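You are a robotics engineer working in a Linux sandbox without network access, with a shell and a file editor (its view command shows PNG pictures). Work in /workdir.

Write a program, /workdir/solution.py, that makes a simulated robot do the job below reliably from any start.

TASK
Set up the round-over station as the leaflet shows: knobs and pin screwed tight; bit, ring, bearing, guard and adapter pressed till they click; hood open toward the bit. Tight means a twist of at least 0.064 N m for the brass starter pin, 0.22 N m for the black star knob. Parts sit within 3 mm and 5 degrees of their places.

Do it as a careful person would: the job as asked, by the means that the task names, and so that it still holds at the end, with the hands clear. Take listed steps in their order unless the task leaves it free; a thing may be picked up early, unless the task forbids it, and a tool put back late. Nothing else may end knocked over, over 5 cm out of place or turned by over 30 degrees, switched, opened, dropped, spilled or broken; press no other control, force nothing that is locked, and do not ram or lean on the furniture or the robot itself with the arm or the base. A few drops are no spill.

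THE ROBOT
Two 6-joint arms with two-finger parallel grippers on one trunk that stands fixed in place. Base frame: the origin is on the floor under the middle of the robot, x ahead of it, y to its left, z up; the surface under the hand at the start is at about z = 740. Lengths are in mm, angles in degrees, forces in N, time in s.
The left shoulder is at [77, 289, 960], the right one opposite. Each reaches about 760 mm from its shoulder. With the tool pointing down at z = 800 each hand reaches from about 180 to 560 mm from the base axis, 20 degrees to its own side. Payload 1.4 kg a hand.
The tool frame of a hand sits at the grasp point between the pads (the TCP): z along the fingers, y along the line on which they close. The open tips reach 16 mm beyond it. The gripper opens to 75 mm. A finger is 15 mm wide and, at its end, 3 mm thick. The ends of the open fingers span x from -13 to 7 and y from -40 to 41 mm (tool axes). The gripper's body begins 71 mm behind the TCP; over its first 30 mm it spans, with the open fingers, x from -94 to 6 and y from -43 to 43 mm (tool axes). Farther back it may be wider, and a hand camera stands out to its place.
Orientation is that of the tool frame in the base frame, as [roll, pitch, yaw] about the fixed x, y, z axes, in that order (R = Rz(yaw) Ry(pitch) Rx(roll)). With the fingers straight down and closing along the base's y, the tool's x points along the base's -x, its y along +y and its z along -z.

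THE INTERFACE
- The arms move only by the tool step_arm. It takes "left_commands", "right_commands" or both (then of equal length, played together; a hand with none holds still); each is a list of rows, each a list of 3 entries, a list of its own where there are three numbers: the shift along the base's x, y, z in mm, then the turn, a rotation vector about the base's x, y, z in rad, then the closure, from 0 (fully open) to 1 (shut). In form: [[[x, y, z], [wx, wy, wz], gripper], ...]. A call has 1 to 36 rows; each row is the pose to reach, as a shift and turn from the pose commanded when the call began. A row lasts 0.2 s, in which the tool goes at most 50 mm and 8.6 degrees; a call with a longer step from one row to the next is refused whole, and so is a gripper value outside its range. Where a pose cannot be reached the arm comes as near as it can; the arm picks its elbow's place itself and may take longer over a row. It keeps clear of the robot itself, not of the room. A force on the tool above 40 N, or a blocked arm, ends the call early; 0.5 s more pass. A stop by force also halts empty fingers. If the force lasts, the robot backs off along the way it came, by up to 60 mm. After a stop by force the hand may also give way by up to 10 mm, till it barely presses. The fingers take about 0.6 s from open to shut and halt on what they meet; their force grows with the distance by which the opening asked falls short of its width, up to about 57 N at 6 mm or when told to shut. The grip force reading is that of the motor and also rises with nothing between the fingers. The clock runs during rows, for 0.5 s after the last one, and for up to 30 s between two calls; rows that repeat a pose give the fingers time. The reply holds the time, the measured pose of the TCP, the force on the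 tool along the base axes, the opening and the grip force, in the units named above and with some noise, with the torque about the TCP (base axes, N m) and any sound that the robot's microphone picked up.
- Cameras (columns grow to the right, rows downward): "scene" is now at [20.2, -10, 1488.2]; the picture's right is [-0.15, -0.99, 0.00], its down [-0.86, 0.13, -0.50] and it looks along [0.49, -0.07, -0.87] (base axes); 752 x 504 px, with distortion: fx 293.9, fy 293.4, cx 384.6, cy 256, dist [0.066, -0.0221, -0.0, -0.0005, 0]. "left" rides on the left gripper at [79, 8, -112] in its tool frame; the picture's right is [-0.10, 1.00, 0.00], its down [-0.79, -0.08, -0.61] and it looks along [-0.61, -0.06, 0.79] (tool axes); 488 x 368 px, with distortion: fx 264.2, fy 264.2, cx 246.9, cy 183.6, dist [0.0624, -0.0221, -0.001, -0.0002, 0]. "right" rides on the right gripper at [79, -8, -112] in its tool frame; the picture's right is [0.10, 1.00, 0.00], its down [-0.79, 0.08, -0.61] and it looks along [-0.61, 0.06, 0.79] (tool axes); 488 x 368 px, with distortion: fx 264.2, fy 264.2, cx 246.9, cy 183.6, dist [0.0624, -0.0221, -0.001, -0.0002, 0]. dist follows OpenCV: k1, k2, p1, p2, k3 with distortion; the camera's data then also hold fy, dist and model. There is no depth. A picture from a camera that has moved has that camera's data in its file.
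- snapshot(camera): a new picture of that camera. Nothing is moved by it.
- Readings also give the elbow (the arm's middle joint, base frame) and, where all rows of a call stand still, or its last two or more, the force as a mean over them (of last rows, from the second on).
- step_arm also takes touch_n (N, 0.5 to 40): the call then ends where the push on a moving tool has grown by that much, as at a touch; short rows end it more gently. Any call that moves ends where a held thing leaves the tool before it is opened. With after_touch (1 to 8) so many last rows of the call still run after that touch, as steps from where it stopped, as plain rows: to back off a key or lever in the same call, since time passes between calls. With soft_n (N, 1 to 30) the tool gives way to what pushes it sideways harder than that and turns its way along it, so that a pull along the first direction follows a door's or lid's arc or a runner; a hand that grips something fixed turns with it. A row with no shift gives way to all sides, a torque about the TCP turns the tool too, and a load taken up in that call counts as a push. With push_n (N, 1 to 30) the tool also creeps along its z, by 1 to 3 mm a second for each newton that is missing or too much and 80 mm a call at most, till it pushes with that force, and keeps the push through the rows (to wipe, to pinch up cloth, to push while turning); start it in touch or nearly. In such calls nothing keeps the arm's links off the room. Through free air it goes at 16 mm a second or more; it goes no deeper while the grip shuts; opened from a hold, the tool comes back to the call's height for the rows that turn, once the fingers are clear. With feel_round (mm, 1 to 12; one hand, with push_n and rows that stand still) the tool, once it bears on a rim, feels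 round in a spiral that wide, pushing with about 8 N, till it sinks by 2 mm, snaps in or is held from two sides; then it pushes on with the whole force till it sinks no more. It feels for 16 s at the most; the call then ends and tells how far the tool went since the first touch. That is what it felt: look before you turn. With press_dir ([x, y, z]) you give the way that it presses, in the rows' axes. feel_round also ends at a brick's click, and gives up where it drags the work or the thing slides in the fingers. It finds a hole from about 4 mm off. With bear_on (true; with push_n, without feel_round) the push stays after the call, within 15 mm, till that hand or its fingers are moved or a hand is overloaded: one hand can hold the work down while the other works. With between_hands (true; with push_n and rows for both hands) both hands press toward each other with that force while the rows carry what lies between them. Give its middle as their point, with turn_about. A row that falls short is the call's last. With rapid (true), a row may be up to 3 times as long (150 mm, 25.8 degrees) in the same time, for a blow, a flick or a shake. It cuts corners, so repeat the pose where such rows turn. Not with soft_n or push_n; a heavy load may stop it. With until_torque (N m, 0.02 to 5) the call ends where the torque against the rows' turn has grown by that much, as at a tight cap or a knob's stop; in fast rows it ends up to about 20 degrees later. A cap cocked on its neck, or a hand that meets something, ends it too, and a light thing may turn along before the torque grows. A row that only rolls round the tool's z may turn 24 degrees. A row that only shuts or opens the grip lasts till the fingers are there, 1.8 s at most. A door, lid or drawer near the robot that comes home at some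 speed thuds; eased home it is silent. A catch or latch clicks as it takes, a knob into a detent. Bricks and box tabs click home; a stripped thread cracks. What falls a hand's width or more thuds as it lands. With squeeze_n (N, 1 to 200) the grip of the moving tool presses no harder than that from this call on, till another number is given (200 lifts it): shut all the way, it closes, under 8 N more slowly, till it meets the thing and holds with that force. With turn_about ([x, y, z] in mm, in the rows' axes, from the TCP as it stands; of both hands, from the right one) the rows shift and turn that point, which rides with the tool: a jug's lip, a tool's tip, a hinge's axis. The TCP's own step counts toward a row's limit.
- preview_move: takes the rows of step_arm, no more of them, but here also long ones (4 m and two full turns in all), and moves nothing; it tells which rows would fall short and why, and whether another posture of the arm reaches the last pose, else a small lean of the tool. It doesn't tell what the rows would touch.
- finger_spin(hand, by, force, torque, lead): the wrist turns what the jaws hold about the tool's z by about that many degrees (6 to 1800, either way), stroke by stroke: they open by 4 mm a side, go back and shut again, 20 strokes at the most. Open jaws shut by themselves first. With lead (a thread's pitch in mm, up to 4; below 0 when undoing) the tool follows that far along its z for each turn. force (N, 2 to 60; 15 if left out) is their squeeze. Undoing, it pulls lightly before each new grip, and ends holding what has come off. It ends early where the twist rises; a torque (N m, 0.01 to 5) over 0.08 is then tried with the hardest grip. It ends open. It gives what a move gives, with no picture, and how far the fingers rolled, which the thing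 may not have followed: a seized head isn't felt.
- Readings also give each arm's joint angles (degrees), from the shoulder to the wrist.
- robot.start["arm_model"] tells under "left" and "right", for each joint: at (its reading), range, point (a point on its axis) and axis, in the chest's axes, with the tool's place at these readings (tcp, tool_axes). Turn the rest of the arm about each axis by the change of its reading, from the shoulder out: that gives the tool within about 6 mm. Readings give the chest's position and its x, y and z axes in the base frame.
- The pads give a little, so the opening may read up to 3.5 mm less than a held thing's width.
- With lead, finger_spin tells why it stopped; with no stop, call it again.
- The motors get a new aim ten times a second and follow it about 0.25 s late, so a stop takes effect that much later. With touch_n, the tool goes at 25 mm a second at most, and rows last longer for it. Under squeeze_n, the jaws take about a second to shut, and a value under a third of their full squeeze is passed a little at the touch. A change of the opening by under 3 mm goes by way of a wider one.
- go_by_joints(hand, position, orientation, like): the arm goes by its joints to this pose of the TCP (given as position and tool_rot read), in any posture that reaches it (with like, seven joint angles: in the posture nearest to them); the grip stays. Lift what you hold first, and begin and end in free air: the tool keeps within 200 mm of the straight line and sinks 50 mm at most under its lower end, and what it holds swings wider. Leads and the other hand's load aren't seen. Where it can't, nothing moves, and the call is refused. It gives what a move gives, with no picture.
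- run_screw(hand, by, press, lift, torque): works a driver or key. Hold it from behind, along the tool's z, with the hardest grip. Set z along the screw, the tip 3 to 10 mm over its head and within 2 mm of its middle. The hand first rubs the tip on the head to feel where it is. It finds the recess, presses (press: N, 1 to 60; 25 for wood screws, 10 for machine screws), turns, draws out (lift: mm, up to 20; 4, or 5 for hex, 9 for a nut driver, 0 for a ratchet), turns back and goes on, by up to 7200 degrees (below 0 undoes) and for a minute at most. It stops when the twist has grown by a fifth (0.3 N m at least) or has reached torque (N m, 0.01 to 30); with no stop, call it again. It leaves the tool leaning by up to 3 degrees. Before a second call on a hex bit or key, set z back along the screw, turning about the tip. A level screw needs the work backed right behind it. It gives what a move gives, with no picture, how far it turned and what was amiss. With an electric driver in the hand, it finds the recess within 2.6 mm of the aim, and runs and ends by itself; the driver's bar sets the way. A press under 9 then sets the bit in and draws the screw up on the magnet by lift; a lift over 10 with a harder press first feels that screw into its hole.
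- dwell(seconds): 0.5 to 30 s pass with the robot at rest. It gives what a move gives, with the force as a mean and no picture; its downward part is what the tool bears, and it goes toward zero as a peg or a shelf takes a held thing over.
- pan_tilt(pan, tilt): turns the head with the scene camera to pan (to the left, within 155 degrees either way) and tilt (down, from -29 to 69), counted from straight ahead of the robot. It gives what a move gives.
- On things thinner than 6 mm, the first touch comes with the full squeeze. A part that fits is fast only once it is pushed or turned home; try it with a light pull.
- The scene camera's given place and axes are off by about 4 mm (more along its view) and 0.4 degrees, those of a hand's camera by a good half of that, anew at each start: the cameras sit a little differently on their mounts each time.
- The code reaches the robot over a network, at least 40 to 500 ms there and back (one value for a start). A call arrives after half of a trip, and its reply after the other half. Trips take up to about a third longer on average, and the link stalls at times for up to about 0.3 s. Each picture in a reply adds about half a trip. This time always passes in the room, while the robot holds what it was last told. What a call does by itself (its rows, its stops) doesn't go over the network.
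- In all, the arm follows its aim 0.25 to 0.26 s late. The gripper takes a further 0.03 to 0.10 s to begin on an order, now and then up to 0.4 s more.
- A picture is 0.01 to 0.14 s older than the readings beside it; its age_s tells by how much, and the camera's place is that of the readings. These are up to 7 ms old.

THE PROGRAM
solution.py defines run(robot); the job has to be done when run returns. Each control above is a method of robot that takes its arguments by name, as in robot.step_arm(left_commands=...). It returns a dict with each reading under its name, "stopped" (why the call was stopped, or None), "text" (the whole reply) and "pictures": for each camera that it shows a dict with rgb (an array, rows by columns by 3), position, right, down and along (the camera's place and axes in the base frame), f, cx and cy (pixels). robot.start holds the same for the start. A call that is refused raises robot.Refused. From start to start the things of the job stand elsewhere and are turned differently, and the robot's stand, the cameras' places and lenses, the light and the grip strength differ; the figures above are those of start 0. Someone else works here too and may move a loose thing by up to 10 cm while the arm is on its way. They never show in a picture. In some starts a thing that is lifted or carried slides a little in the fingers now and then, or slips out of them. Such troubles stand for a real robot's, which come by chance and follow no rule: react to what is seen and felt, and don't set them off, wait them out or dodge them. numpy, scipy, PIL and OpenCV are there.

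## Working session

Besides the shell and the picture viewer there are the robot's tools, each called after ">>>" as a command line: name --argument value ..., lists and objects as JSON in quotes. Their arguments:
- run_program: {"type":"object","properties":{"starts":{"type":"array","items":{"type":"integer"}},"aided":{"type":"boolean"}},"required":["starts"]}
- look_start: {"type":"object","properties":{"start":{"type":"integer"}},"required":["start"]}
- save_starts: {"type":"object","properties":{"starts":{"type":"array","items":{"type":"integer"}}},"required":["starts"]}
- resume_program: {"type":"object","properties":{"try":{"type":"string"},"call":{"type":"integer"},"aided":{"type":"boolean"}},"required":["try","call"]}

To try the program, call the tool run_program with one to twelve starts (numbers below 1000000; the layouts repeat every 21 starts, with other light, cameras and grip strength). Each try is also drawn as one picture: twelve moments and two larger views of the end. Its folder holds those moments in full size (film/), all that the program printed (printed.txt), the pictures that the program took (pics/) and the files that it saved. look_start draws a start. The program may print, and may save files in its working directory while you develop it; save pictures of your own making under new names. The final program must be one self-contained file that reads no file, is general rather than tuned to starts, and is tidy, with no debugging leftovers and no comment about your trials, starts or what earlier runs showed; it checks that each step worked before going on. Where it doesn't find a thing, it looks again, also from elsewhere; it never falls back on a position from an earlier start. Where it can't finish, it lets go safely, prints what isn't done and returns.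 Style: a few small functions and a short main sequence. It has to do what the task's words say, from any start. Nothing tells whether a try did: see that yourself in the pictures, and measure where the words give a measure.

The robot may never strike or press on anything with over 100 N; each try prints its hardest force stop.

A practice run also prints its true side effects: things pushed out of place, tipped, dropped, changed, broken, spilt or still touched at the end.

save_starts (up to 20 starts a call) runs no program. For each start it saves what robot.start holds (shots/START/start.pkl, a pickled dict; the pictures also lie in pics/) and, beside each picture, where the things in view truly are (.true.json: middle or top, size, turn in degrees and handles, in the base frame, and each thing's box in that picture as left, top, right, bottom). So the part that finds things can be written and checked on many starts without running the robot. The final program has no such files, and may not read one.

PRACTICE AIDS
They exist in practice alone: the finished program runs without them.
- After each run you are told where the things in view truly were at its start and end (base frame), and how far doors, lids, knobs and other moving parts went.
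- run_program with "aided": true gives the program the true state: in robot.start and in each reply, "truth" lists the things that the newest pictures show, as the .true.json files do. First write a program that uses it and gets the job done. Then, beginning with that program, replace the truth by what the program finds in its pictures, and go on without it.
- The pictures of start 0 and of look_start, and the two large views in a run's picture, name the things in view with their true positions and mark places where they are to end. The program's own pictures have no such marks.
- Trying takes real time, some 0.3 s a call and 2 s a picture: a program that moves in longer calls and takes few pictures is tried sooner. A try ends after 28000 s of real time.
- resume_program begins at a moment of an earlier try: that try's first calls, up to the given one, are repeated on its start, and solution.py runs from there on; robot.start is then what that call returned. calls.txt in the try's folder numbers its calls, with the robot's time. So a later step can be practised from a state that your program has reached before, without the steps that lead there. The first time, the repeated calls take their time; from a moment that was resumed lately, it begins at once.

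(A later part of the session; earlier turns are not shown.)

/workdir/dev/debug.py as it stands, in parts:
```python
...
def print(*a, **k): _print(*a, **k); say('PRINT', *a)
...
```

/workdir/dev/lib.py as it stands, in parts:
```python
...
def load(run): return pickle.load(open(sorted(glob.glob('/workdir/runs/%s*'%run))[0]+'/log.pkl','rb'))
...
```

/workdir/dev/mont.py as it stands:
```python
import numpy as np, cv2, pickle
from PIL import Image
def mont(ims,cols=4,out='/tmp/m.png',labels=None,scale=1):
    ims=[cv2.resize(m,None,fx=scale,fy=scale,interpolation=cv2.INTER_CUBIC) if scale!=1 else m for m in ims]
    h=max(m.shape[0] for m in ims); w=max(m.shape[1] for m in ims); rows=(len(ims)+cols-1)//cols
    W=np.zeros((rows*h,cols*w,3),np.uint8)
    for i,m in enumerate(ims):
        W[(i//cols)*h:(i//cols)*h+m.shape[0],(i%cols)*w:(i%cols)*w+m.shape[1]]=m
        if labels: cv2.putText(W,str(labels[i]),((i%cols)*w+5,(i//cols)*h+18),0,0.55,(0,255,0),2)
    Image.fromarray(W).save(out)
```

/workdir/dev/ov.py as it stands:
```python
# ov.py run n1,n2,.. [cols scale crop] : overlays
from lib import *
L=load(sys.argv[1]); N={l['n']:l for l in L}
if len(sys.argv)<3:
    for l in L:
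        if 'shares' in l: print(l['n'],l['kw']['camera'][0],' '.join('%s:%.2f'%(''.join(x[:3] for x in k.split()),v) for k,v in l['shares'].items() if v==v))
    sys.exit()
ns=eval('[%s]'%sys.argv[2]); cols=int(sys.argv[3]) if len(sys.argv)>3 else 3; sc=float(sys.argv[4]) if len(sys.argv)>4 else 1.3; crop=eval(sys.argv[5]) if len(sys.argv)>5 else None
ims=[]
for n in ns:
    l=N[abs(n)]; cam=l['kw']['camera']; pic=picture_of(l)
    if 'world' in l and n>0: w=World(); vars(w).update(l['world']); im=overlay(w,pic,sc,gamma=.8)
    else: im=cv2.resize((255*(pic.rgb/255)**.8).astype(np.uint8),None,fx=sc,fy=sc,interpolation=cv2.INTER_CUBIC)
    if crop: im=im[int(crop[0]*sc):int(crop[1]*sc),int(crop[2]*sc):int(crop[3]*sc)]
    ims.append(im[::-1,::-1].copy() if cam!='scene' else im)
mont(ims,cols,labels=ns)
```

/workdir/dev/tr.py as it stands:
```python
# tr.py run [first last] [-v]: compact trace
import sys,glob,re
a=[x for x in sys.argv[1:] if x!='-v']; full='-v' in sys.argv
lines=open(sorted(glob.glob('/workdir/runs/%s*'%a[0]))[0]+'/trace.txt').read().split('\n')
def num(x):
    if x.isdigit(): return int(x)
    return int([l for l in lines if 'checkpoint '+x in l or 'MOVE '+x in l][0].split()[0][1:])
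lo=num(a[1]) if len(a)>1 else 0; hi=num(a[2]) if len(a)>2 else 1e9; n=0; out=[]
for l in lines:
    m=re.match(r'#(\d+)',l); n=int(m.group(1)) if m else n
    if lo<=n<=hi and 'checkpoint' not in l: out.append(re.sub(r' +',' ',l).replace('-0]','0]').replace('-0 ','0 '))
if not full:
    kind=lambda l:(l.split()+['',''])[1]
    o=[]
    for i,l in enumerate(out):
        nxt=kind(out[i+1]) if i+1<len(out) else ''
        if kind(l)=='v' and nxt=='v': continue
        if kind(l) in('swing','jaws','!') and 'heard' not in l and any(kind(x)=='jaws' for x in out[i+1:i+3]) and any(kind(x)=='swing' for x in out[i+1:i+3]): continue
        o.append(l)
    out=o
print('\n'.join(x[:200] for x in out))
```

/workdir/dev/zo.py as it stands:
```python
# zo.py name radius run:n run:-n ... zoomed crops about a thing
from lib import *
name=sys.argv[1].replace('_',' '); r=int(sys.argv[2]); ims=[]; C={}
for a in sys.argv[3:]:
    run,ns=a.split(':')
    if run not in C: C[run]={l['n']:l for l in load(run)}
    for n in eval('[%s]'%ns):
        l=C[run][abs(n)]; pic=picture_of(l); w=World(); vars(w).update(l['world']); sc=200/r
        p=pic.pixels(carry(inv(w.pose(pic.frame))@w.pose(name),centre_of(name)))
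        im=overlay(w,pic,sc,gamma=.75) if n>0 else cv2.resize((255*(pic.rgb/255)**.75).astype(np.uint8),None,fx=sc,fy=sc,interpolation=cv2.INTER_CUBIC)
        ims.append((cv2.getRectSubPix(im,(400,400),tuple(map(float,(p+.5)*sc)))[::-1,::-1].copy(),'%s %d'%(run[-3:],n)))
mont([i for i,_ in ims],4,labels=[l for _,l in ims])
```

```bash
cd /workdir/dev; python3 tr.py 027_start202 pin | head -70; cat se.py; cat build.py
```

```text
#126 look plate 0.80 bearing 0.84 (437.7 -26.0 787.2 y0.6 t0.3) <440 -30 791 y-1 t0>
#126 MOVE pin left (381.9 255.0 788.0 y-14.3 t20.0) > plate True (384.3 -87.9 810.3 y-47.4 t20.0)
#130 look plate 0.92 holder 0.87 pin 0.89 (386.4 253.8 757.8 y9.8 t0.1) <392 250 769 y9 t0>
#132 v [0.9 0.3 23.3|-0.0 -0.2 -0.1] [0 0 0]
#133 look plate 0.86 holder 0.85 pin 0.91 (386.4 253.8 757.9 y9.8 t0.1) <392 250 769 y9 t0>
#135 v [0.1 -1.1 0.6|-0.3 0.1 -0.1] [0 0 1]
#136 jaws 12.6 [-2 1 2]
#138 look plate 0.90 pin 0.98 (386.8 252.8 795.1 y9.7 t1.0) <392 249 805 y9 t0>
#138 insert
#139 ! stopped stopped in row 20 (left hand): the held thing left the tool; the comma
#139 PRINT Trouble: the pin slipped out of the fingers.
#139 withdraw
#140 jaws 30.0 [1 -1 0]
#141 locate
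#143 look plate 0.87 holder 0.66
#143 search pin True (417.1 -4.7 803.1 y41.7 t134.5) <476 210 774 y136 t126> 9/0.84/0.19/423,-6,y167,t121 9/0.79/0.20/413,-7,y166,t126 9/0.86/0.16/417,-4,y41,t134
#147 look plate 0.86 holder 0.65
#147 search pin True (418.0 -18.6 803.2 y128.6 t134.3) <476 210 774 y136 t126> 8/0.74/0.22/416,-29,y169,t126 7/0.81/0.16/411,-19,y129,t134 7/0.81/0.18/411,-20,y-159,t136
#149 look plate 0.88 holder 0.66
#149 search pin True (443.8 -17.2 787.0 y153.0 t90.2) <476 210 774 y136 t126> 5/0.84/0.17/443,-17,y152,t90 4/0.75/0.15/423,-23,y-65,t62 2/0.65/0.16/421,-22,y-38,t56
#153 look plate 0.76 holder nan
#153 search pin True (450.0 -34.0 786.9 y27.7 t90.5) <476 210 774 y136 t126> 5/0.89/0.14/450,-33,y27,t90 5/0.78/0.18/439,-11,y-172,t52 4/0.81/0.14/436,-10,y155,t59
#157 look plate 0.88 holder 0.70
#157 search pin True (431.5 -51.4 802.4 y-67.9 t123.1) <476 210 774 y136 t126> 8/0.76/0.21/431,-51,y-67,t123 8/0.75/0.21/431,-50,y24,t122 7/0.71/0.21/435,-48,y-139,t122
#160 look plate 0.84 holder nan
#160 search pin True (417.3 -7.2 797.4 y-110.9 t112.9) <476 210 774 y136 t126> 17/0.90/0.27/417,-7,y-110,t112 15/0.86/0.27/415,-5,y-171,t117 14/0.80/0.29/418,-5,y-32,t118
#163 look plate 0.76 holder nan
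#163 search pin False (417.6 -7.0 797.4 y-110.9 t112.9) <476 210 774 y136 t126> 0/0.55/0.00/420,-13,y-110,t113 0/0.46/0.00/432,-31,y-17,t113 0/0.69/0.00/445,-18,y61,t112
#165 look plate 0.88 holder 0.70
#165 search pin True (424.8 -15.5 790.2 y167.0 t63.1) <476 210 774 y136 t126> 8/0.85/0.19/427,-15,y133,t66 7/0.87/0.18/424,-15,y167,t63 6/0.82/0.16/427,-14,y-97,t62
#170 look plate 0.88 holder nan
#170 search pin True (412.0 -14.6 794.0 y115.8 t110.4) <476 210 774 y136 t126> 8/0.83/0.16/412,-14,y115,t110 8/0.81/0.18/417,-20,y-149,t108 7/0.79/0.16/411,-13,y-100,t110
#172 look plate 0.91 holder nan
#172 search pin True (445.6 -11.5 791.6 y94.1 t59.5) <476 210 774 y136 t126> 10/0.90/0.21/445,-11,y94,t59 9/0.78/0.21/437,2,y93,t126 8/0.82/0.23/444,-12,y37,t53
#177 look plate 0.78 holder 0.74
#177 search pin True (416.1 -41.5 817.2 y-99.4 t141.6) <476 210 774 y136 t126> 8/0.88/0.14/416,-41,y-99,t141 8/0.80/0.18/418,-40,y-8,t143 5/0.76/0.13/428,-44,y-98,t150
#179 look plate 0.91 holder 0.68
#179 search pin True (414.2 -38.5 796.0 y106.1 t114.4) <476 210 774 y136 t126> 9/0.79/0.20/414,-38,y106,t114 8/0.75/0.21/411,-41,y-110,t110 7/0.72/0.21/410,-42,y93,t110
#181 look plate 0.82 holder 0.87
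#181 search pin True (425.9 -29.8 787.0 y-108.9 t91.1) <476 210 774 y136 t126> 5/0.71/0.21/425,-29,y-108,t91 4/0.66/0.18/431,-48,y-124,t133 4/0.67/0.17/448,-52,y13,t123
#183 look plate 0.82 holder 0.67
#183 search pin True (430.2 -55.2 796.7 y-66.4 t111.0) <476 210 774 y136 t126> 11/0.80/0.23/430,-55,y-66,t110 11/0.79/0.25/430,-55,y-129,t113 10/0.79/0.22/430,-60,y-47,t119
#187 look plate 0.85 holder nan
#187 search pin True (452.5 -17.3 793.5 y171.9 t51.0) <476 210 774 y136 t126> 7/0.81/0.22/452,-17,y171,t50 4/0.85/0.25/450,-20,y-163,t46 3/0.72/0.15/451,-21,y152,t61
#189 look plate 0.90 holder 0.70
#189 search pin True (470.2 216.8 780.2 y82.2 t100.2) <476 210 774 y136 t126> 8/0.87/0.37/470,216,y82,t100 6/0.82/0.29/454,220,y111,t104 5/0.84/0.27/455,220,y118,t99
#192 look plate nan holder 0.66
#192 search pin True (461.6 209.5 780.2 y-3.1 t99.9) <476 210 774 y136 t126> 12/0.80/0.46/461,209,y-3,t99 6/0.67/0.37/464,212,y-137,t96 4/0.67/0.31/464,214,y-126,t93
#194 look plate 0.91 holder 0.71
#194 search pin False (461.7 209.5 780.2 y-3.1 t99.9) <476 210 774 y136 t126> 1/0.67/0.07/457,221,y-104,t58 0/0.66/0.04/459,225,y97,t90 0/0.55/0.09/458,225,y-73,t88
#196 look plate 0.93 holder 0.65
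#196 search pin False (461.7 209.5 780.2 y-3.1 t99.9) <476 210 774 y136 t126> 0/0.75/0.01/469,229,y-115,t97 0/0.55/0.03/480,216,y33,t91 0/0.76/0.00/469,229,y56,t97
#200 look plate 0.90 holder 0.74
#200 search pin True (661.3 -102.0 798.7 y-76.2 t101.2) <476 210 774 y136 t126> 12/0.70/0.37/635,-85,y-128,t91 11/0.83/0.30/661,-102,y-76,t101 11/0.76/0.27/632,-96,y-118,t137
#202 look plate 0.68 holder nan
#202 search pin True (632.9 -97.3 808.8 y-125.4 t140.6) <476 210 774 y136 t126> 11/0.73/0.31/631,-91,y-123,t126 11/0.75/0.28/632,-97,y-125,t140 10/0.74/0.26/634,-98,y179,t144
#204 look plate 0.85 holder 0.64
#204 search pin True (641.6 -119.5 805.5 y-53.9 t142.1) <476 210 774 y136 t126> 14/0.86/0.24/641,-119,y-53,t142 13/0.84/0.24/642,-117,y-9,t143 12/0.81/0.25/642,-119,y33,t141
#206 look plate 0.73 holder 0.67
#206 search pin True (649.6 -103.7 793.3 y-3.1 t90.7) <476 210 774 y136 t126> 9/0.76/0.25/649,-103,y-3,t90 6/0.73/0.16/649,-106,y102,t58 5/0.65/0.28/649,-101,y171,t89
#208 look plate 0.76 holder nan
#208 search pin True (659.4 -101.8 798.8 y-97.1 t101.6) <476 210 774 y136 t126> 11/0.80/0.32/659,-101,y-97,t101 10/0.79/0.31/649,-89,y105,t94 9/0.82/0.23/656,-87,y147,t114
#213 look plate 0.91 holder 0.60
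#213 search pin False (433.4 45.2 -1000.0 y0.0 t0.0) <476 210 774 y136 t126> 0/0.00/0.00/433,45,y-10,t0 0/0.00/0.00/433,45,y79,t0 0/0.00/0.00/433,45,y169,t0
#215 look plate 0.92 holder 0.62
#215 search pin False (433.4 45.2 -1000.0 y0.0 t0.0) <476 210 774 y136 t126> 2/0.90/0.06/629,36,y-117,t109 2/0.95/0.05/630,35,y-46,t112 1/0.72/0.07/634,33,y41,t90
#217 look plate 0.89 holder 0.82
#217 search pin False (433.4 45.2 -1000.0 y0.0 t0.0) <476 210 774 y136 t126> 0/0.00/0.00/433,45,y-10,t0 0/0.00/0.00/433,45,y79,t0 0/0.00/0.00/433,45,y169,t0
#220 look plate 0.87 holder 0.87
#220 search pin True (442.2 -46.9 795.4 y-94.9 t100.6) <476 210 774 y136 t126> 10/0.85/0.25/439,-44,y174,t59 10/0.89/0.19/442,-46,y-94,t100 5/0.79/0.13/441,-48,y-118,t110
# se.py name run:n1,n2.. ... : offline search in hand pictures
from lib import *
import lib
name=sys.argv[1].replace('_',' '); TR=[]; _tp=try_pose; EV=[0]; _ev=evidence
def ev(*a): EV[0]=_ev(*a); return EV[0]
def tp(world,picture,name,T,sigma):
    r=_tp(world,picture,name,T,sigma); TR.append((r.worth,r.share,EV[0][2],carry(r.pose,centre_of(name)),r.pose,r.fair,sigma is LEANING)); return r
lib.try_pose=tp; lib.evidence=ev; ims=[]
for arg in sys.argv[2:]:
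  run,ns=arg.split(':'); N={l['n']:l for l in load(run)}
  for n in eval('[%s]'%ns):
    l=N[n]; w=World(); vars(w).update({k:v.copy() for k,v in l['before'].items()}); w.P=w.P.astype(float); pic=picture_of(l); h=l['kw']['camera']
    w.put(name,None,at(z=NOWHERE),STANDING)
    for f in ('plate','holder'): fit(w,pic,w.family(f))
    spot=carry(w.pose(h),np.array([0,0,130])); r=130
    t=time.time(); TR.clear(); ok=search(w,pic,name,(spot[0]-r,spot[0]+r,spot[1]-r,spot[1]+r,9e9),resting_poses(kind_of(name)),guesses_for(w,name,at(z=NOWHERE)),50)
    best=[]
    for x in sorted(TR,key=lambda t:-t[0]):
        if all(norm(x[3]-b[3])>8 or norm(x[4][:3,2]-b[4][:3,2])>.25 for b in best): best.append(x)
    print(run[4:],n,ok,'%.0fs'%(time.time()-t),' '.join('%s%d/%.2f/%.2f/%d,%d,%d,t%d%s'%('' if f else '-',a,s,c,*p,tilt_of(T)/DEG,'L'*le) for a,s,c,p,T,f,le in best[:3]), *['<%d %d %d t%d>'%(*t['centre'],t['tilt']) for t in l['reply'].get('truth') or [] if kind_of(name) in t['name'].split()[-1]],flush=True)
    ims.append(overlay(w,pic,1.3,[name] if ok else ['plate','left'],.8)[::-1,::-1].copy())
mont(ims,3)
import sys,glob,os
# build.py final | - | experiment.py   env STOP=name
src=''.join(open(f).read() for f in sorted(glob.glob('/workdir/src/s[0-9]*.py')))
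if sys.argv[1]!='final':
    src+='\nSTOP=%r\n'%os.environ.get('STOP')+open('/workdir/dev/debug.py').read()
    if sys.argv[1]!='-': src+='\n'+open(sys.argv[1]).read()
compile(src,'s','exec'); open('/workdir/solution.py','w').write(src.rstrip()+'\n')
```

```bash
cd /workdir/dev; python3 ov.py 027_start202 "143,-143,160,-160,189,-189,192,-192,194" 3 1.3; grep -n "MOVE" /workdir/runs/027_start203*/trace.txt | head -20
```

```text
9:#3 MOVE bit left (442.2 285.2 788.6 y-12.3 t15.0) > plate True (437.9 -37.9 790.6 y-36.9 t15.0)
44:#36 MOVE ring left (548.7 279.3 785.7 y-0.7 t20.0) > plate True (430.8 -31.4 793.2 y-36.8 t20.0)
104:#103 MOVE ring right (415.7 -32.9 808.9 y-13.6 t12.2) > plate True (428.4 -33.8 793.0 y35.3 t19.9)
120:#122 MOVE ring right (430.3 -32.1 798.5 y-33.2 t5.4) > plate True (432.3 -32.8 792.5 y47.5 t9.8)
135:#140 MOVE ring left (425.1 -29.5 798.6 y-9.5 t30.1) > plate True (427.9 -26.0 792.4 y-36.4 t35.1)
153:#159 MOVE ring right (428.5 -28.8 797.2 y158.2 t19.8) > plate True (436.1 -36.2 792.2 y-72.5 t24.8)
169:#179 MOVE ring right (426.4 -31.0 800.9 y5.2 t14.1) > plate True (432.0 -34.7 793.0 y59.6 t19.8)
185:#198 MOVE ring right (426.2 -31.4 797.5 y5.6 t29.7) > plate True (427.8 -35.3 792.6 y35.7 t34.8)
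201:#217 MOVE ring left (432.2 -21.8 796.6 y-96.5 t34.8) > plate True (430.5 -23.3 792.7 y-60.3 t35.2)
```

View /tmp/m.png

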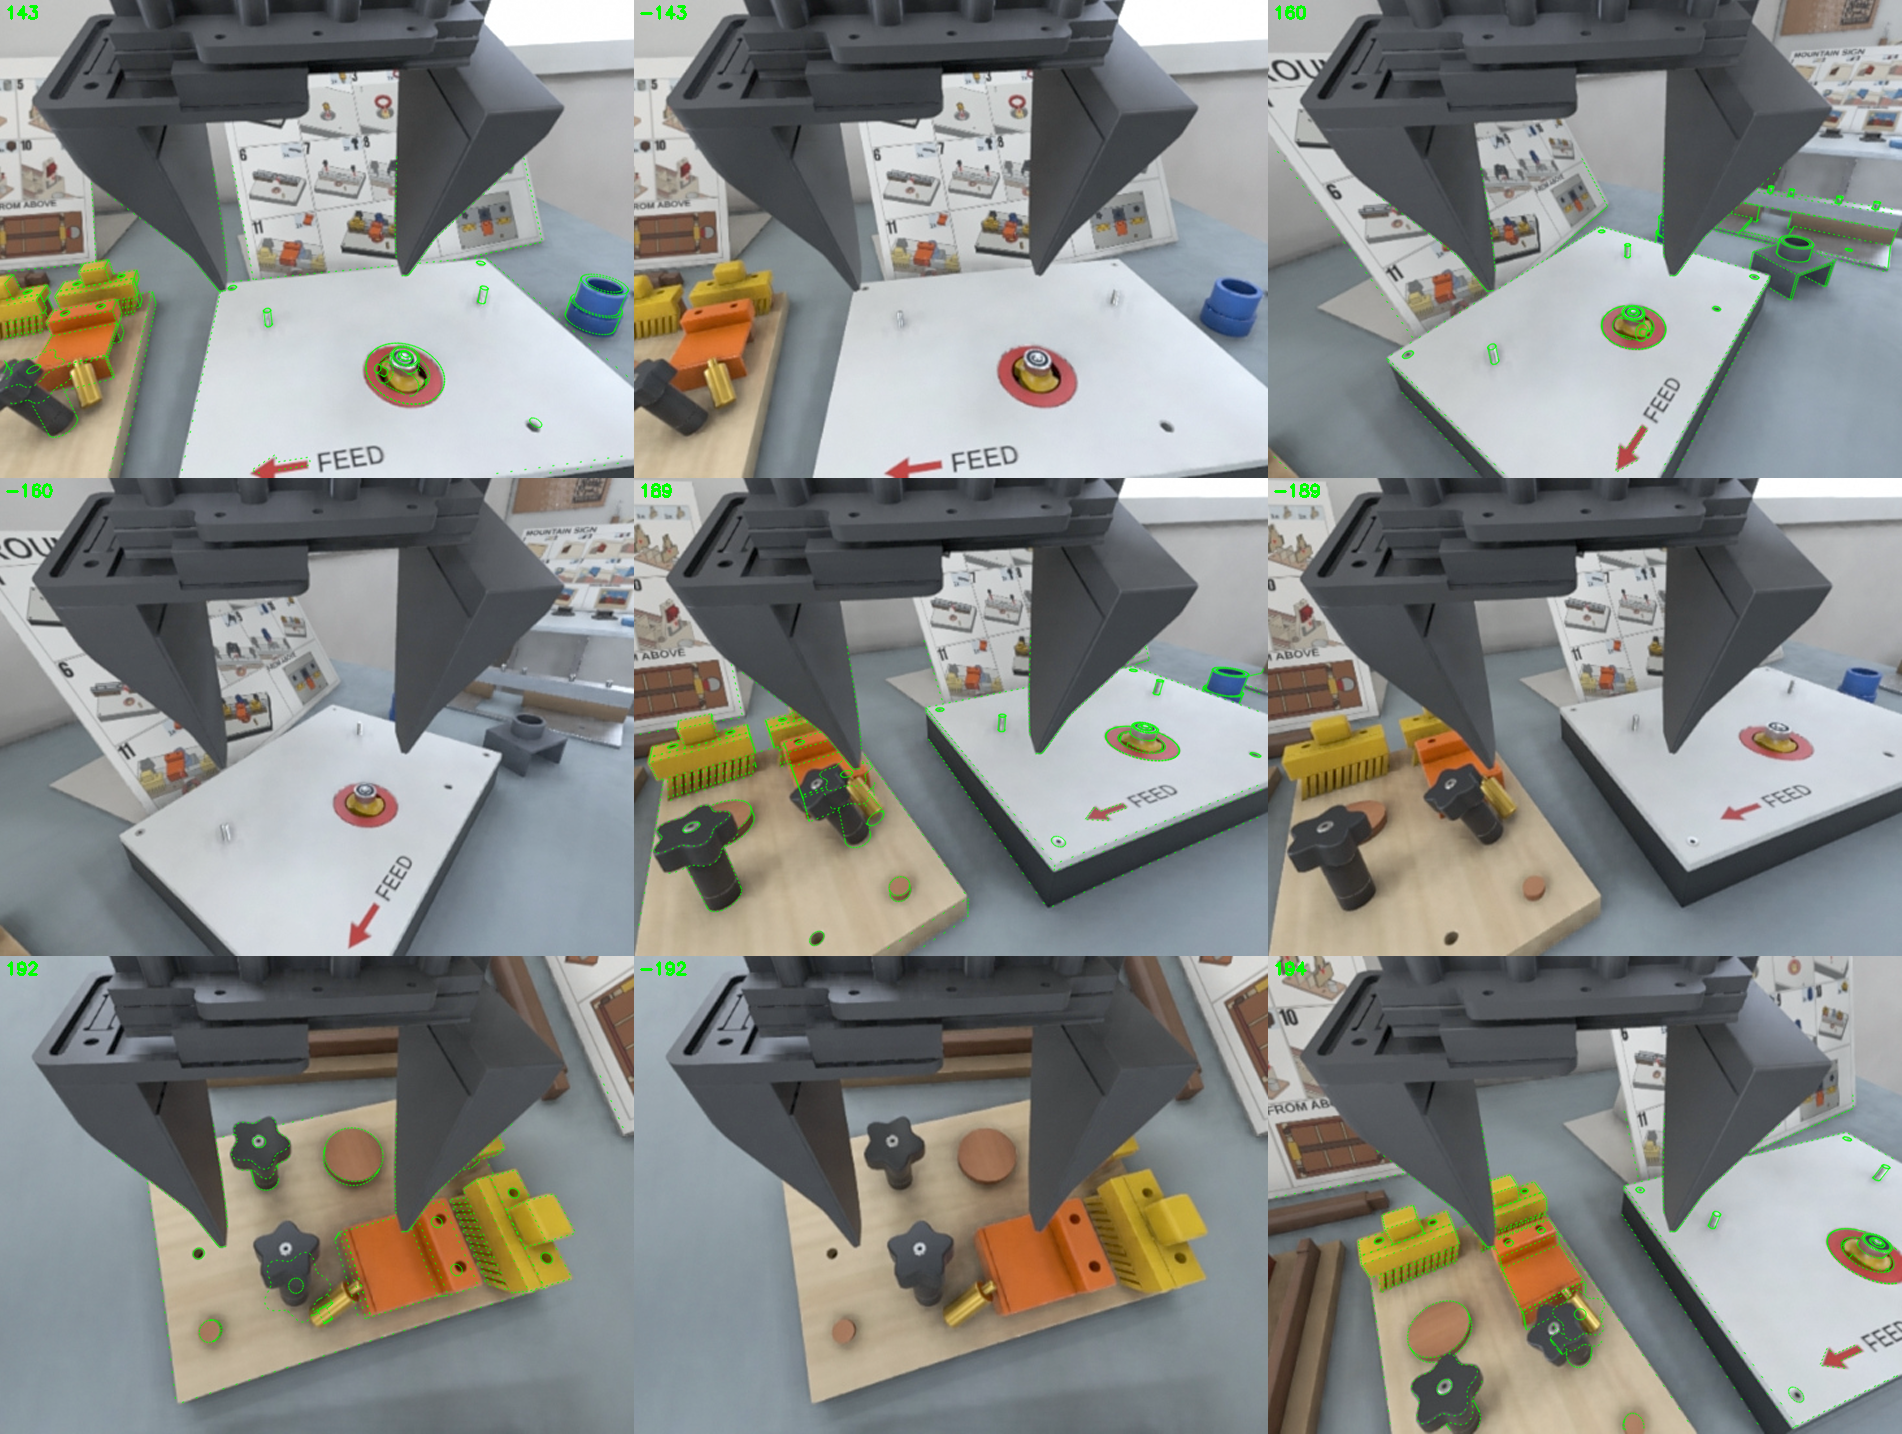

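```bash
cd /workdir/dev; python3 tr.py 027_start203 36 125 -v; python3 ins.py "02[3-7]" ring | tail -50
```

```text
#36 look plate 0.78 bit 0.87 (435.2 -34.4 747.5 y-25.0 t0.6) <440 -30 771 y-24 t0>
#36 MOVE ring left (548.7 279.3 785.7 y-0.7 t20.0) > plate True (430.8 -31.4 793.2 y-36.8 t20.0)
#38 look plate 0.77 holder 0.75 ring 0.70 (552.0 279.5 765.8 y-0.6 t0.0) <556 290 769 y0 t0> <438 202 767 y0 t0>
#39 v [0.5 -0.2 48.5|-0.2 -0.1 0.0] [-2 0 0]
#40 v [1.0 0.8 25.9|-0.2 -0.6 -0.1] [0 0 0]
#41 v [1.6 0.3 21.1|-0.1 -0.6 -0.2] [-1 0 0]
#42 look plate nan holder 0.76 ring 0.68 (550.0 279.8 765.8 y-0.5 t0.1) <556 290 769 y0 t0> <438 202 767 y0 t0>
#43 v [0.1 0.5 5.0|-0.2 -0.2 -0.2] [0 0 1]
#44 v [-0.3 0.1 -0.4|-0.2 0.3 -0.2] [-3 0 1]
#45 jaws 54.8 [-1 0 0]
#47 look plate nan ring 0.94 (551.0 280.3 801.0 y-0.6 t0.5) <556 289 803 y0 t0> <438 202 767 y0 t0>
#47 insert
#50 look plate 0.77 ring 0.86 (431.8 -26.9 815.3 y-37.3 t0.6) <440 -25 819 y-37 t0> <438 202 767 y0 t0>
#51 v [-0.6 1.0 15.7|-0.2 -0.1 -0.2] [0 0 0]
#52 look plate 0.72 ring 0.71 (430.5 -29.6 788.9 y-37.1 t0.3) <439 -28 793 y-36 t0> <438 202 767 y0 t0>
#53 v [-1.3 0.3 9.9|-0.1 0.2 -0.2] [-2 2 0]
#54 v [1.7 -1.6 9.5|-0.1 -0.2 -0.2] [-1 1 0]
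#55 v [1.0 -0.8 8.9|0.0 -0.0 -0.2] [0 0 0]
#56 v [-0.9 0.8 7.4|0.1 0.3 0.1] [1 -1 1]
#57 v [-0.8 1.2 6.4|0.1 0.3 0.2] [0 0 3]
#58 v [-0.6 1.1 5.7|0.2 0.2 0.3] [0 0 6]
#59 look plate 0.79 ring 0.66 (430.1 -30.0 779.2 y-36.6 t0.1) <438 -29 784 y-36 t0> <438 202 767 y0 t0>
#62 v [1.1 0.2 15.4|-0.2 -0.3 0.4] [0 -1 -1]
#63 look plate 0.72 ring 0.69 (431.2 -31.2 787.2 y-36.7 t0.0) <439 -30 791 y-36 t0> <438 202 767 y0 t0>
#64 v [-0.9 0.8 11.9|0.2 0.3 0.2] [1 -1 0]
#65 v [-1.9 0.1 11.4|0.2 0.3 -0.0] [1 -1 0]
#66 v [-0.0 0.3 8.9|-0.0 -0.0 -0.0] [0 -1 1]
#67 v [0.7 0.2 7.4|-0.1 -0.1 -0.0] [-1 1 0]
#68 v [1.1 -0.6 5.2|-0.2 -0.2 -0.0] [0 0 1]
#69 v [0.4 -0.2 3.3|-0.1 -0.1 -0.1] [-1 2 4]
#70 v [0.5 0.1 2.6|-0.2 -0.1 -0.0] [-1 1 8]
#71 look plate 0.78 ring 0.79 (433.6 -32.5 776.6 y-37.3 t0.8) <440 -30 782 y-36 t0> <438 202 767 y0 t0>
#74 look plate 0.74 ring 0.71 (433.1 -32.0 788.0 y-37.3 t0.7) <440 -29 794 y-36 t0> <438 202 767 y0 t0>
#75 v [1.9 -1.4 14.0|-0.2 -0.7 -0.4] [-1 1 0]
#76 v [-1.3 2.1 10.5|0.3 -0.0 -0.3] [1 -1 0]
#77 v [2.0 -1.7 10.9|-0.2 -0.3 0.1] [-2 2 0]
#78 v [-1.9 1.6 7.0|0.2 0.2 0.1] [1 -1 0]
#79 v [-1.2 0.7 6.5|0.1 0.1 0.1] [0 0 0]
#80 v [-1.0 0.5 3.5|0.1 -0.0 0.2] [0 0 3]
#81 v [-0.8 1.1 3.0|0.1 -0.0 0.2] [-1 0 9]
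#82 look plate 0.76 ring 0.80 (430.1 -30.6 778.3 y-36.7 t0.3) <437 -28 784 y-36 t1> <438 202 767 y0 t0>
#82 let_go
#84 jaws 64.8 [-1 1 1]
#86 jaws 42.8 [0 1 -1]
#87 v [-3.2 1.3 7.4|0.9 0.9 0.2] [1 0 5]
#88 v [-2.5 2.4 6.3|0.3 0.4 0.4] [-1 1 9]
#88 press
#89 push 8 (424.2 -25.4 803.3 y-36.6 t19.5) [-2 1 9] <0.07 0.02 0.00>
#90 push 12 (424.3 -25.4 802.9 y-36.5 t19.6) [-2 2 12] <0.08 0.07 0.03>
#91 push 15 (424.6 -25.5 802.0 y-36.5 t19.6) [-3 2 15] <0.09 0.11 -0.04>
#91 leave
#93 look plate 0.68 ring 0.75 (429.8 -29.9 775.6 y-36.5 t1.5) <440 -30 778 y-36 t0> <438 202 767 y0 t0>
#93 PRINT Trouble: the ring does not sit fast in its place.
#93 withdraw
#94 jaws 70.3 [0 0 -1]
#95 PRINT Trouble: no grip brings the ring to its place.
#95 locate
#99 look plate 0.78 holder 0.72
#99 search ring True (420.5 -35.2 789.4 y32.1 t8.2) <440 -30 778 y-36 t0> <438 202 767 y0 t0> 86/0.97/0.53/420,-35,y32,t8 73/0.97/0.61/430,-31,y53,t1 71/0.97/0.61/430,-31,y143,t1
#103 look plate 0.87 holder 0.75
#103 search ring True (418.0 -33.4 788.7 y-145.3 t7.8) <440 -30 778 y-36 t0> <438 202 767 y0 t0> 60/0.96/0.38/417,-33,y-145,t7 58/0.94/0.38/417,-34,y118,t8 58/0.91/0.41/417,-33,y30,t8
#103 MOVE ring right (415.7 -32.9 808.9 y-13.6 t12.2) > plate True (428.4 -33.8 793.0 y35.3 t19.9)
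#108 look plate 0.86 ring 0.47 (427.9 -30.3 786.3 y-145.2 t3.6) <440 -30 778 y-36 t0> <438 202 767 y0 t0>
#109 v [-0.1 -1.3 50.7|0.5 0.3 0.1] [1 0 0]
#110 v [1.1 -0.8 23.2|0.5 -0.1 0.2] [0 0 1]
#111 look plate 0.93 ring 0.74 (430.3 -30.3 779.7 y-147.4 t5.1) <440 -30 778 y-36 t0> <438 202 767 y0 t0>
#112 v [0.4 -1.5 8.1|-0.9 -0.8 1.0] [0 0 1]
#113 v [1.2 -0.8 -0.3|-0.8 -0.5 0.4] [-2 -1 0]
#114 jaws 5.0 [-3 -1 6]
#114 PRINT Trouble: the fingers missed the ring.
#114 withdraw
#115 jaws 70.6 [-1 -1 1]
#116 locate
#118 look plate 0.75 holder 0.77
#118 search ring True (430.5 -32.2 779.7 y-57.9 t4.7) <440 -31 778 y-36 t0> <438 202 767 y0 t0> 99/0.98/0.63/430,-32,y-57,t4 98/0.98/0.63/430,-32,y-146,t4 95/0.97/0.62/430,-32,y123,t3
#122 look plate 0.84 holder 0.90
#122 search ring True (431.2 -32.6 779.0 y122.8 t4.6) <440 -31 778 y-36 t0> <438 202 767 y0 t0> 35/0.99/0.22/431,-32,y122,t4 35/0.98/0.22/430,-32,y-58,t5 34/0.99/0.22/430,-32,y31,t4
#122 MOVE ring right (430.3 -32.1 798.5 y-33.2 t5.4) > plate True (432.3 -32.8 792.5 y47.5 t9.8)
ring 108:79.1/?/6N 79.2/?/8N 78.8/?/7N 77.8/?/7N | 109:76.6/?/8N | 111:76.3/80/9N | 113:77.7/?/6N | 114:77.4/?/8N | 115:77.3/?/7N | 116:77.5/?/5N | 119:75.3/?/12N | 120:77.9/81/6N | 122:76.6/81/11N 76.8/81/7N | 123:77.2/?/6N | 124:76.2/?/10N | 126:77.4/?/10N | 127:76.2/80/6N | 128:78.2/82/9N | 138:78.8/?/9N 79.1/?/9N 79.0/?/12N 75.7/?/8N 78.0/?/13N | 138:77.3/?/7N | 129:78.9/?/6N 78.5/?/7N | 130:77.2/?/8N | 131:77.0/?/6N | 132:78.5/82/8N | 133:78.4/82/5N | 134:78.3/?/8N | 135:76.3/?/9N | 136:78.1/?/8N | 137:76.0/?/10N | 139:78.5/?/7N 78.6/?/8N 78.5/?/8N | 140:81.0/?/6N 80.7/?/8N 80.6/?/10N 80.7/?/8N 80.7/?/9N 80.7/?/12N 80.7/?/8N 80.4/?/10N 80.6/?/11N 80.6/?/11N 80.7/?/8N 80.4/?/10N X | 140:78.1/?/7N | 142:79.6/83/9N 79.6/83/8N 79.5/83/10N 79.7/83/8N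 80.0/83/10N 79.3/83/9N 79.6/83/10N 79.5/83/12N 79.6/83/9N 79.2/83/9N 79.7/83/9N 79.4/83/12N X | 142:78.3/82/8N | 200:78.1/?/9N | 201:77.6/?/6N | 202:78.1/?/10N | 203:79.2/?/6N 76.6/?/8N 78.3/?/9N | 204:77.9/81/9N | 205:78.1/82/12N | 206:78.3/82/7N | 207:79.7/?/5N 76.5/?/10N | 208:76.4/?/12N | 210:78.8/?/5N | 211:76.8/81/7N | 218:77.3/?/7N
```

```bash
cd /workdir/dev; python3 zo.py ring 90 027_start203:59,71,82,93,-59,-71,-82,-93
```

```text
(no output)
```

View /tmp/m.png

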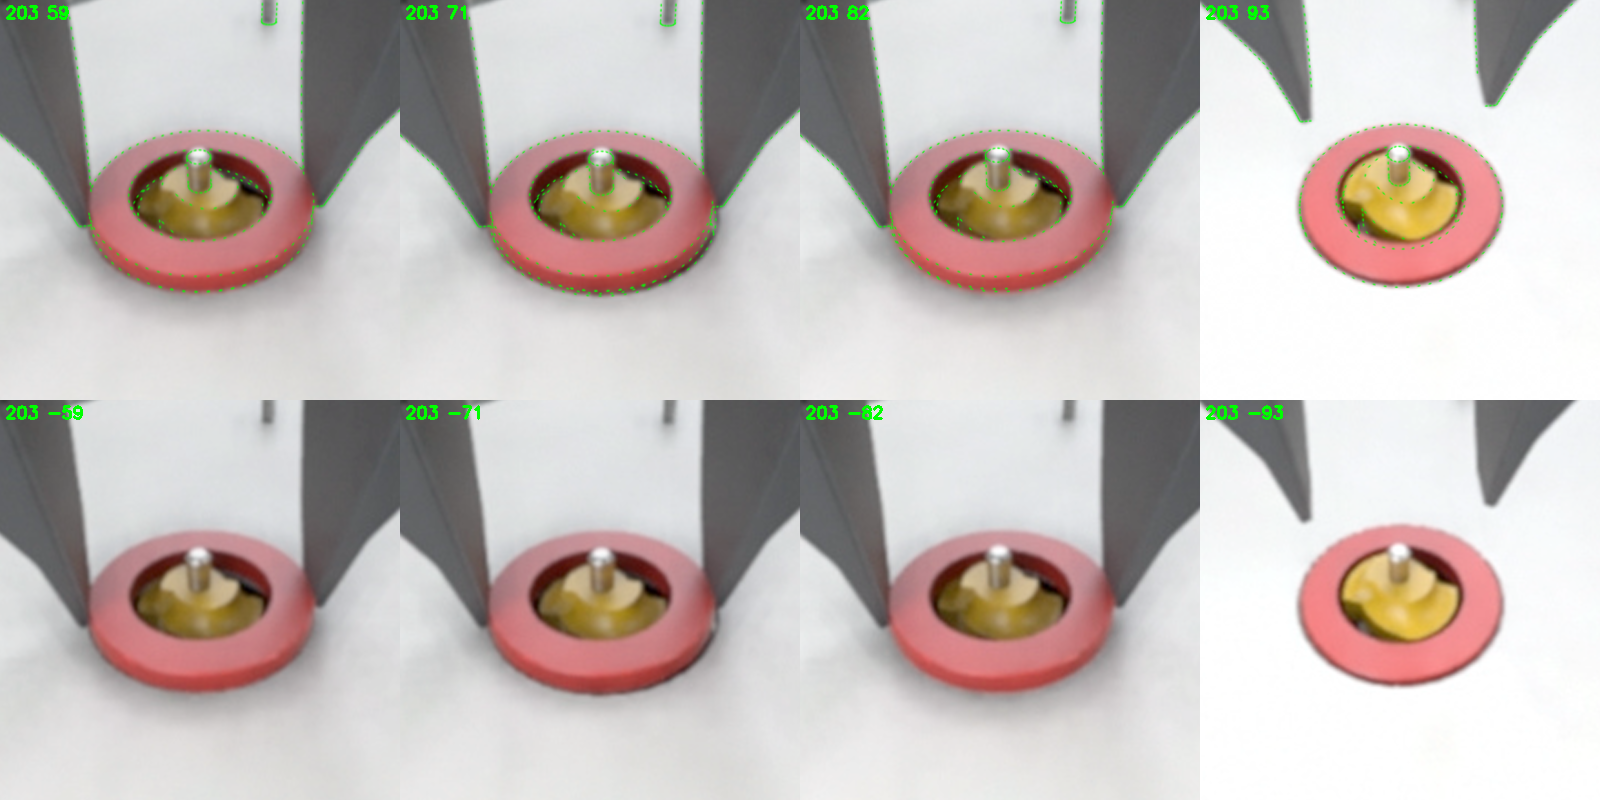

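```bash
cd /workdir/dev; cat > snap.py <<'E'
import glob,re,sys,collections
R=collections.defaultdict(list)
for d in sorted(glob.glob('/workdir/runs/%s*'%sys.argv[1])):
    try: L=open(d+'/trace.txt').read().split('\n')
    except: continue
    name=None; last=''; pushes=[]
    for i,l in enumerate(L):
        w=l.split()
        if len(w)<2: continue
        if w[1]=='MOVE': name=w[2]; pushes=[]; stage='grasp'
        if w[1] in('insert','press','let_go','leave'): stage=w[1]
        if w[1]=='push': pushes.append(w[2])
        if 'heard' in l and name:
            nxt=L[i+1].split()
            tag=('p'+nxt[2]) if nxt[1]=='push' else stage+('v' if nxt[1]=='v' else '')
            for s in ('snap','pop'):
                if s in l: R[name].append(('' if s=='snap' else 'POP')+tag)
        if 'does not sit fast' in l: R[name].append('FAIL'+d[-3:])
for k,v in R.items(): print(k,dict(collections.Counter(v)))
E
python3 snap.py "02[3-7]"; grep -n "heard" /workdir/runs/027_start203*/trace.txt | head; python3 tr.py 027_start202 bearing pin -v | grep -v " v " | cut -c1-150
```

```text
bit {'p8': 40}
ring {'p8': 39, 'FAIL138': 1, 'FAIL203': 1, 'grasp': 1}
bearing {'p8': 32, 'p15': 2, 'FAIL138': 1, 'FAIL130': 7, 'let_go': 1, 'FAIL139': 1, 'grasp': 1, 'p12': 1, 'FAIL202': 1}
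adapter {'p12': 33}
guard {'p8': 34, 'POPlet_go': 4, 'FAIL116': 1, 'grasp': 3, 'FAIL124': 1, 'FAIL129': 1, 'insertv': 1, 'FAIL207': 1}
right {'FAIL128': 1}
left {'FAIL132': 1}
37:#33     ! heard snap
143:#149     ! heard snap
#81 look plate 0.78 ring 0.73 (436.9 -26.1 775.2 y-23.9 t1.9) <440 -30 776 y-25 t0> <400 202 767 y9 t0>
#81 MOVE bearing left (392.4 206.7 780.4 y21.5 t10.0) > bit True (435.2 -27.2 803.8 y12.0 t9.8)
#83 look plate 0.95 holder 0.88 bearing 0.77 (394.9 207.1 762.7 y9.7 t0.1) <400 202 767 y9 t0>
#85 look plate 0.91 holder 0.84 bearing 0.68 (394.9 207.0 762.7 y9.8 t0.1) <400 202 767 y9 t0>
#88 jaws 17.5 [0 0 3]
#90 look plate 0.93 bearing 0.90 (395.0 208.1 797.8 y9.9 t0.7) <399 204 803 y8 t0>
#90 insert
#92 look plate 0.85 bearing 0.87 (439.4 -27.3 831.8 y0.3 t0.7) <440 -31 837 y-1 t0>
#94 look plate 0.81 bearing 0.90 (436.5 -25.1 805.4 y0.4 t0.5) <437 -29 810 y-1 t1>
#104 look plate 0.76 bearing 0.90 (439.6 -26.2 789.2 y0.6 t0.9) <440 -30 794 y-1 t1>
#104 press
#105 push 8 (436.2 -26.7 802.9 y12.5 t9.3) [1 0 8] <0.04 0.02 -0.03>
#106 push 12 (435.9 -26.8 802.0 y12.5 t9.3) [1 0 12] <0.02 0.02 0.01>
#107 push 15 (435.8 -26.4 801.3 y12.5 t9.2) [0 1 15] <0.06 0.04 -0.01>
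#107 let_go
#108 jaws 27.7 [1 0 11]
#108 leave
#110 look plate 0.76 bearing 0.90 (438.6 -26.2 787.9 y0.7 t0.0) <440 -30 792 y-1 t0>
#110 PRINT Trouble: the bearing does not sit fast in its place.
#110 withdraw
#111 jaws 35.5 [0 0 0]
#112 MOVE bearing right (436.1 -28.1 805.2 y36.7 t10.0) > bit True (435.7 -28.7 804.1 y48.4 t9.9)
#117 look plate 0.81 bearing 0.87 (437.0 -26.3 789.3 y0.6 t0.9) <440 -30 792 y-1 t0>
#119 look plate 0.80 bearing 0.89 (436.7 -26.5 789.5 y0.6 t1.2) <440 -30 792 y-1 t0>
#122 jaws 17.3 [-2 -1 1]
#122 press
#123 ! heard snap
#123 push 8 (435.2 -29.0 804.2 y36.5 t8.9) [-1 0 8] <0.05 -0.04 0.02>
#123 let_go
#124 jaws 27.4 [-1 -1 1]
#124 leave
#126 look plate 0.80 bearing 0.84 (437.7 -26.0 787.2 y0.6 t0.3) <440 -30 791 y-1 t0>
#126 MOVE pin left (381.9 255.0 788.0 y-14.3 t20.0) > plate True (384.3 -87.9 810.3 y-47.4 t20.0)
```

```bash
cd /workdir/dev; cat > fp.py <<'E'
import glob,re,sys,collections,numpy as np
R=collections.defaultdict(list)
for d in sorted(glob.glob('/workdir/runs/%s*'%sys.argv[1])):
    try: L=open(d+'/trace.txt').read().split('\n')
    except: continue
    for l in L:
        m=re.match(r'#(\d+) search (.*?) (True|False) \((\S+) (\S+) (\S+) y(\S+) t(\S+)\)(.*)',l)
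        if not m or int(m[1])<8: continue
        T=[tuple(map(float,t)) for t in re.findall(r'<(\S+) (\S+) (\S+) y\S+ t(\S+)>',m[9])]
        C=[tuple(map(float,t)) for t in re.findall(r'(-?\d+)/(\S+?)/(\S+?)/(-?\d+),(-?\d+),y\S+,t(\d+)',m[9])]
        if m[3]=='False' or not C: continue
        x,y=float(m[4]),float(m[5]); c=min(C,key=lambda c:np.hypot(c[3]-x,c[4]-y)+abs(c[5]-float(m[8])))
        ok=any(np.hypot(t[0]-x,t[1]-y)<(40 if 'knob' in m[2] or 'fence' in m[2] or 'hood' in m[2] else 30) for t in T)
        R[m[2].split()[-1],ok].append('%d/%d/%d'%(c[0],100*c[1],100*c[2])+('' if ok else '@'+d[-3:]))
for k in sorted(R): 
    v=sorted(R[k],key=lambda s:int(s.split('/')[0])*(1 if k[1] else -1)); print(k,len(v),' '.join(v[:16]))
E
python3 fp.py "02[3-7]"; ls /workdir/runs | cut -c1-3 | uniq -c | tail -12
```

```text
('adapter', True) 40 10/68/24 13/76/23 13/70/39 14/89/28 14/73/25 14/77/24 14/79/22 14/75/37 16/75/39 16/78/27 16/76/26 17/77/40 17/81/24 17/82/28 17/73/40 18/71/32
('bearing', False) 7 30/84/38@210 27/84/34@210 21/80/38@210 19/88/31@210 14/89/15@130 12/88/18@130 11/99/17@210
('bearing', True) 21 15/95/13 15/96/16 16/96/12 16/95/12 16/96/15 18/91/16 18/92/16 23/87/22 25/89/25 26/95/33 31/75/44 31/93/26 35/92/30 46/96/35 46/98/34 47/100/33
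('bit', False) 1 39/92/50@136
('bit', True) 10 22/95/39 25/85/61 29/89/47 32/82/55 38/89/51 38/83/53 40/89/55 40/86/50 45/90/57 47/95/50
('featherboard', False) 6 39/77/56@136 11/73/22@139 9/72/15@139 7/71/12@139 6/73/32@139 4/73/13@139
('featherboard', True) 51 3/77/32 7/71/11 9/68/26 9/66/30 11/79/18 12/72/30 14/78/21 14/79/12 15/74/33 18/88/13 19/69/34 21/83/47 21/85/20 30/76/44 31/72/49 38/97/52
('fence', True) 27 88/89/37 89/95/40 94/95/37 95/95/38 99/94/37 99/95/39 100/95/39 101/94/40 106/98/37 111/97/40 115/91/40 120/93/40 126/87/39 126/89/39 126/94/41 137/90/41
('guard', False) 1 56/75/62@140
('guard', True) 6 60/97/35 73/87/62 75/81/57 105/93/68 105/99/60 121/91/70
('holder', False) 4 418/93/55@115 354/88/66@140 311/84/51@132 233/82/53@136
('holder', True) 1 286/80/62
('hood', False) 1 29/73/59@137
('hood', True) 79 17/72/43 17/74/37 20/81/49 22/77/54 37/77/49 46/77/52 53/79/63 58/87/57 58/76/56 61/69/74 62/71/74 63/73/72 71/75/61 73/75/74 74/72/75 75/78/75
('knob', False) 3 7/73/32@129 4/77/36@129 3/73/12@129
('knob', True) 19 21/75/62 33/94/72 46/100/68 46/100/67 46/91/49 48/96/52 49/90/62 51/95/56 52/89/75 54/93/63 54/92/71 55/91/67 56/97/55 57/94/64 57/100/70 59/96/63
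('pin', False) 55 17/90/27@202 16/79/35@202 15/98/25@123 15/82/28@123 14/86/24@202 13/83/26@202 12/95/22@123 11/99/16@123 11/75/26@123 11/80/23@202 11/83/30@202 11/75/28@202 11/80/32@202 11/78/24@202 11/78/23@202 10/90/21@202
('pin', True) 24 8/87/37 12/80/46 15/100/28 19/100/36 22/90/35 24/75/56 28/80/56 28/82/52 28/84/50 29/93/40 31/86/52 32/100/60 32/90/49 34/89/52 35/86/61 35/89/53
('ring', True) 14 20/98/17 31/92/23 32/94/23 33/95/23 35/99/22 39/99/25 58/91/41 72/97/62 85/98/54 86/97/53 96/98/63 96/98/63 99/98/63 99/98/64
      2 016
      4 017
     10 018
      4 019
      8 020
      1 021
      6 022
     12 023
      4 024
      4 025
     12 026
     12 027
```

```bash
cd /workdir/dev; cat > a.py <<'E'
from lib import *
L=load('027_start202'); N={l['n']:l for l in L}
p=np.array(N[138]['reply']['left_position']); print(p, N[139]['reply']['text'][:900])
for r in N[139]['kw']['left_commands']: print(p+r[0])
for n in (138,143): print([(t['name'],t['centre'],t['tilt']) for t in N[n]['reply']['truth'] if 'knob' in t['name'] or 'pin' in t['name'] or 'guard' in t['name']])
E
python3 a.py
```

```text
Traceback (most recent call last):
  File "/workdir/dev/a.py", line 3, in <module>
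    p=np.array(N[138]['reply']['left_position']); print(p, N[139]['reply']['text'][:900])
               ~~~~~~~~~~~~~~~^^^^^^^^^^^^^^^^^
KeyError: 'left_position'
```

```bash
cd /workdir/dev; sed -i "s/N\[138\]\['reply'\]\['left_position'\]/N[137]['reply']['left_position']/" a.py; python3 a.py
```

```text
[389.4 248.2 825.8] time: 318.4
left_position: [433.7, 38.3, 865.0]
left_tool_rot: [179.9, 21.9, 142.2]
left_wrist_force: [1.7, -0.7, 0.9]
left_wrist_torque: [-0.04, 0.07, 0.01]
left_opening: 0.3
left_finger_force: 41.9
left_joint angles: [34.9, 33.7, 0.0, 87.5, 36.9, 89.0, -2.7]
left_elbow: [195.1, 207.5, 1178.5]
right_position: [250.1, -441.2, 1004.9]
right_tool_rot: [-178.6, -0.1, 177.2]
right_wrist_force: [0.1, 0.1, -0.2]
right_wrist_torque: [-0.01, -0.02, -0.01]
right_opening: 27.4
right_finger_force: 0.0
right_joint angles: [-30.7, 0.2, 0.0, 98.7, 80.6, 91.3, -27.8]
right_elbow: [77.2, -312.3, 1221.8]
left joints allow a turn about the tool's z of: [120.0, -120.0]
chest position: [-0.0, 0.0, 960.1]
chest axes: [[1.0, 0.0, 0.0], [0.0, 1.0, 0.0], [0.0, 0.0, 1.0]]
head pan, tilt: [0.0, 60.0]
stopped in row 20 (left hand): the held thing left the tool; the commanded pose is now the measured one
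[389.4 248.2 832.8]
[389.4 248.2 846.8]
[389.4 248.2 853.8]
[392.2 243.6 854.5]
[395.3 238.6 855.3]
[398.6 232.7 856.1]
[402.3 225.7 857.1]
[406.5 217.3 858.1]
[411.1 207.2 859.2]
[416.  195.1 860.4]
[420.9 181.1 861.5]
[425.7 165.1 862.6]
[429.8 147.3 863.5]
[433.2 127.8 864.2]
[435.4 107.2 864.6]
[436.3  85.8 864.7]
[435.8  64.2 864.5]
[433.9  42.9 864. ]
[430.8  22.4 863.3]
[426.7   3.2 862.4]
[421.9 -14.5 861.4]
[416.8 -30.4 860.3]
[411.6 -44.3 859.2]
[406.6 -56.3 858.1]
[401.9 -66.5 857.2]
[397.8 -75.  856.3]
[394.1 -82.  855.6]
[390.9 -87.9 854.9]
[387.9 -93.  854.3]
[385.2 -97.7 853.8]
[385.2 -97.7 852.5]
[385.2 -97.7 851.2]
[385.2 -97.7 851.2]
[385.2 -97.7 851.2]
[385.2 -97.7 851.2]
[385.2 -97.7 851.2]
[('brass starter pin', [392.0, 249.0, 805.0], 0), ('orange bit guard', [516.0, 229.0, 777.0], 0), ('black star knob', [439.0, 298.0, 786.0], 0), ('black star knob', [452.0, 219.0, 786.0], 0)]
[('brass starter pin', [476.0, 210.0, 774.0], 126), ('orange bit guard', [519.0, 231.0, 777.0], 0), ('black star knob', [439.0, 298.0, 786.0], 0), ('black star knob', [450.0, 227.0, 787.0], 20)]
```

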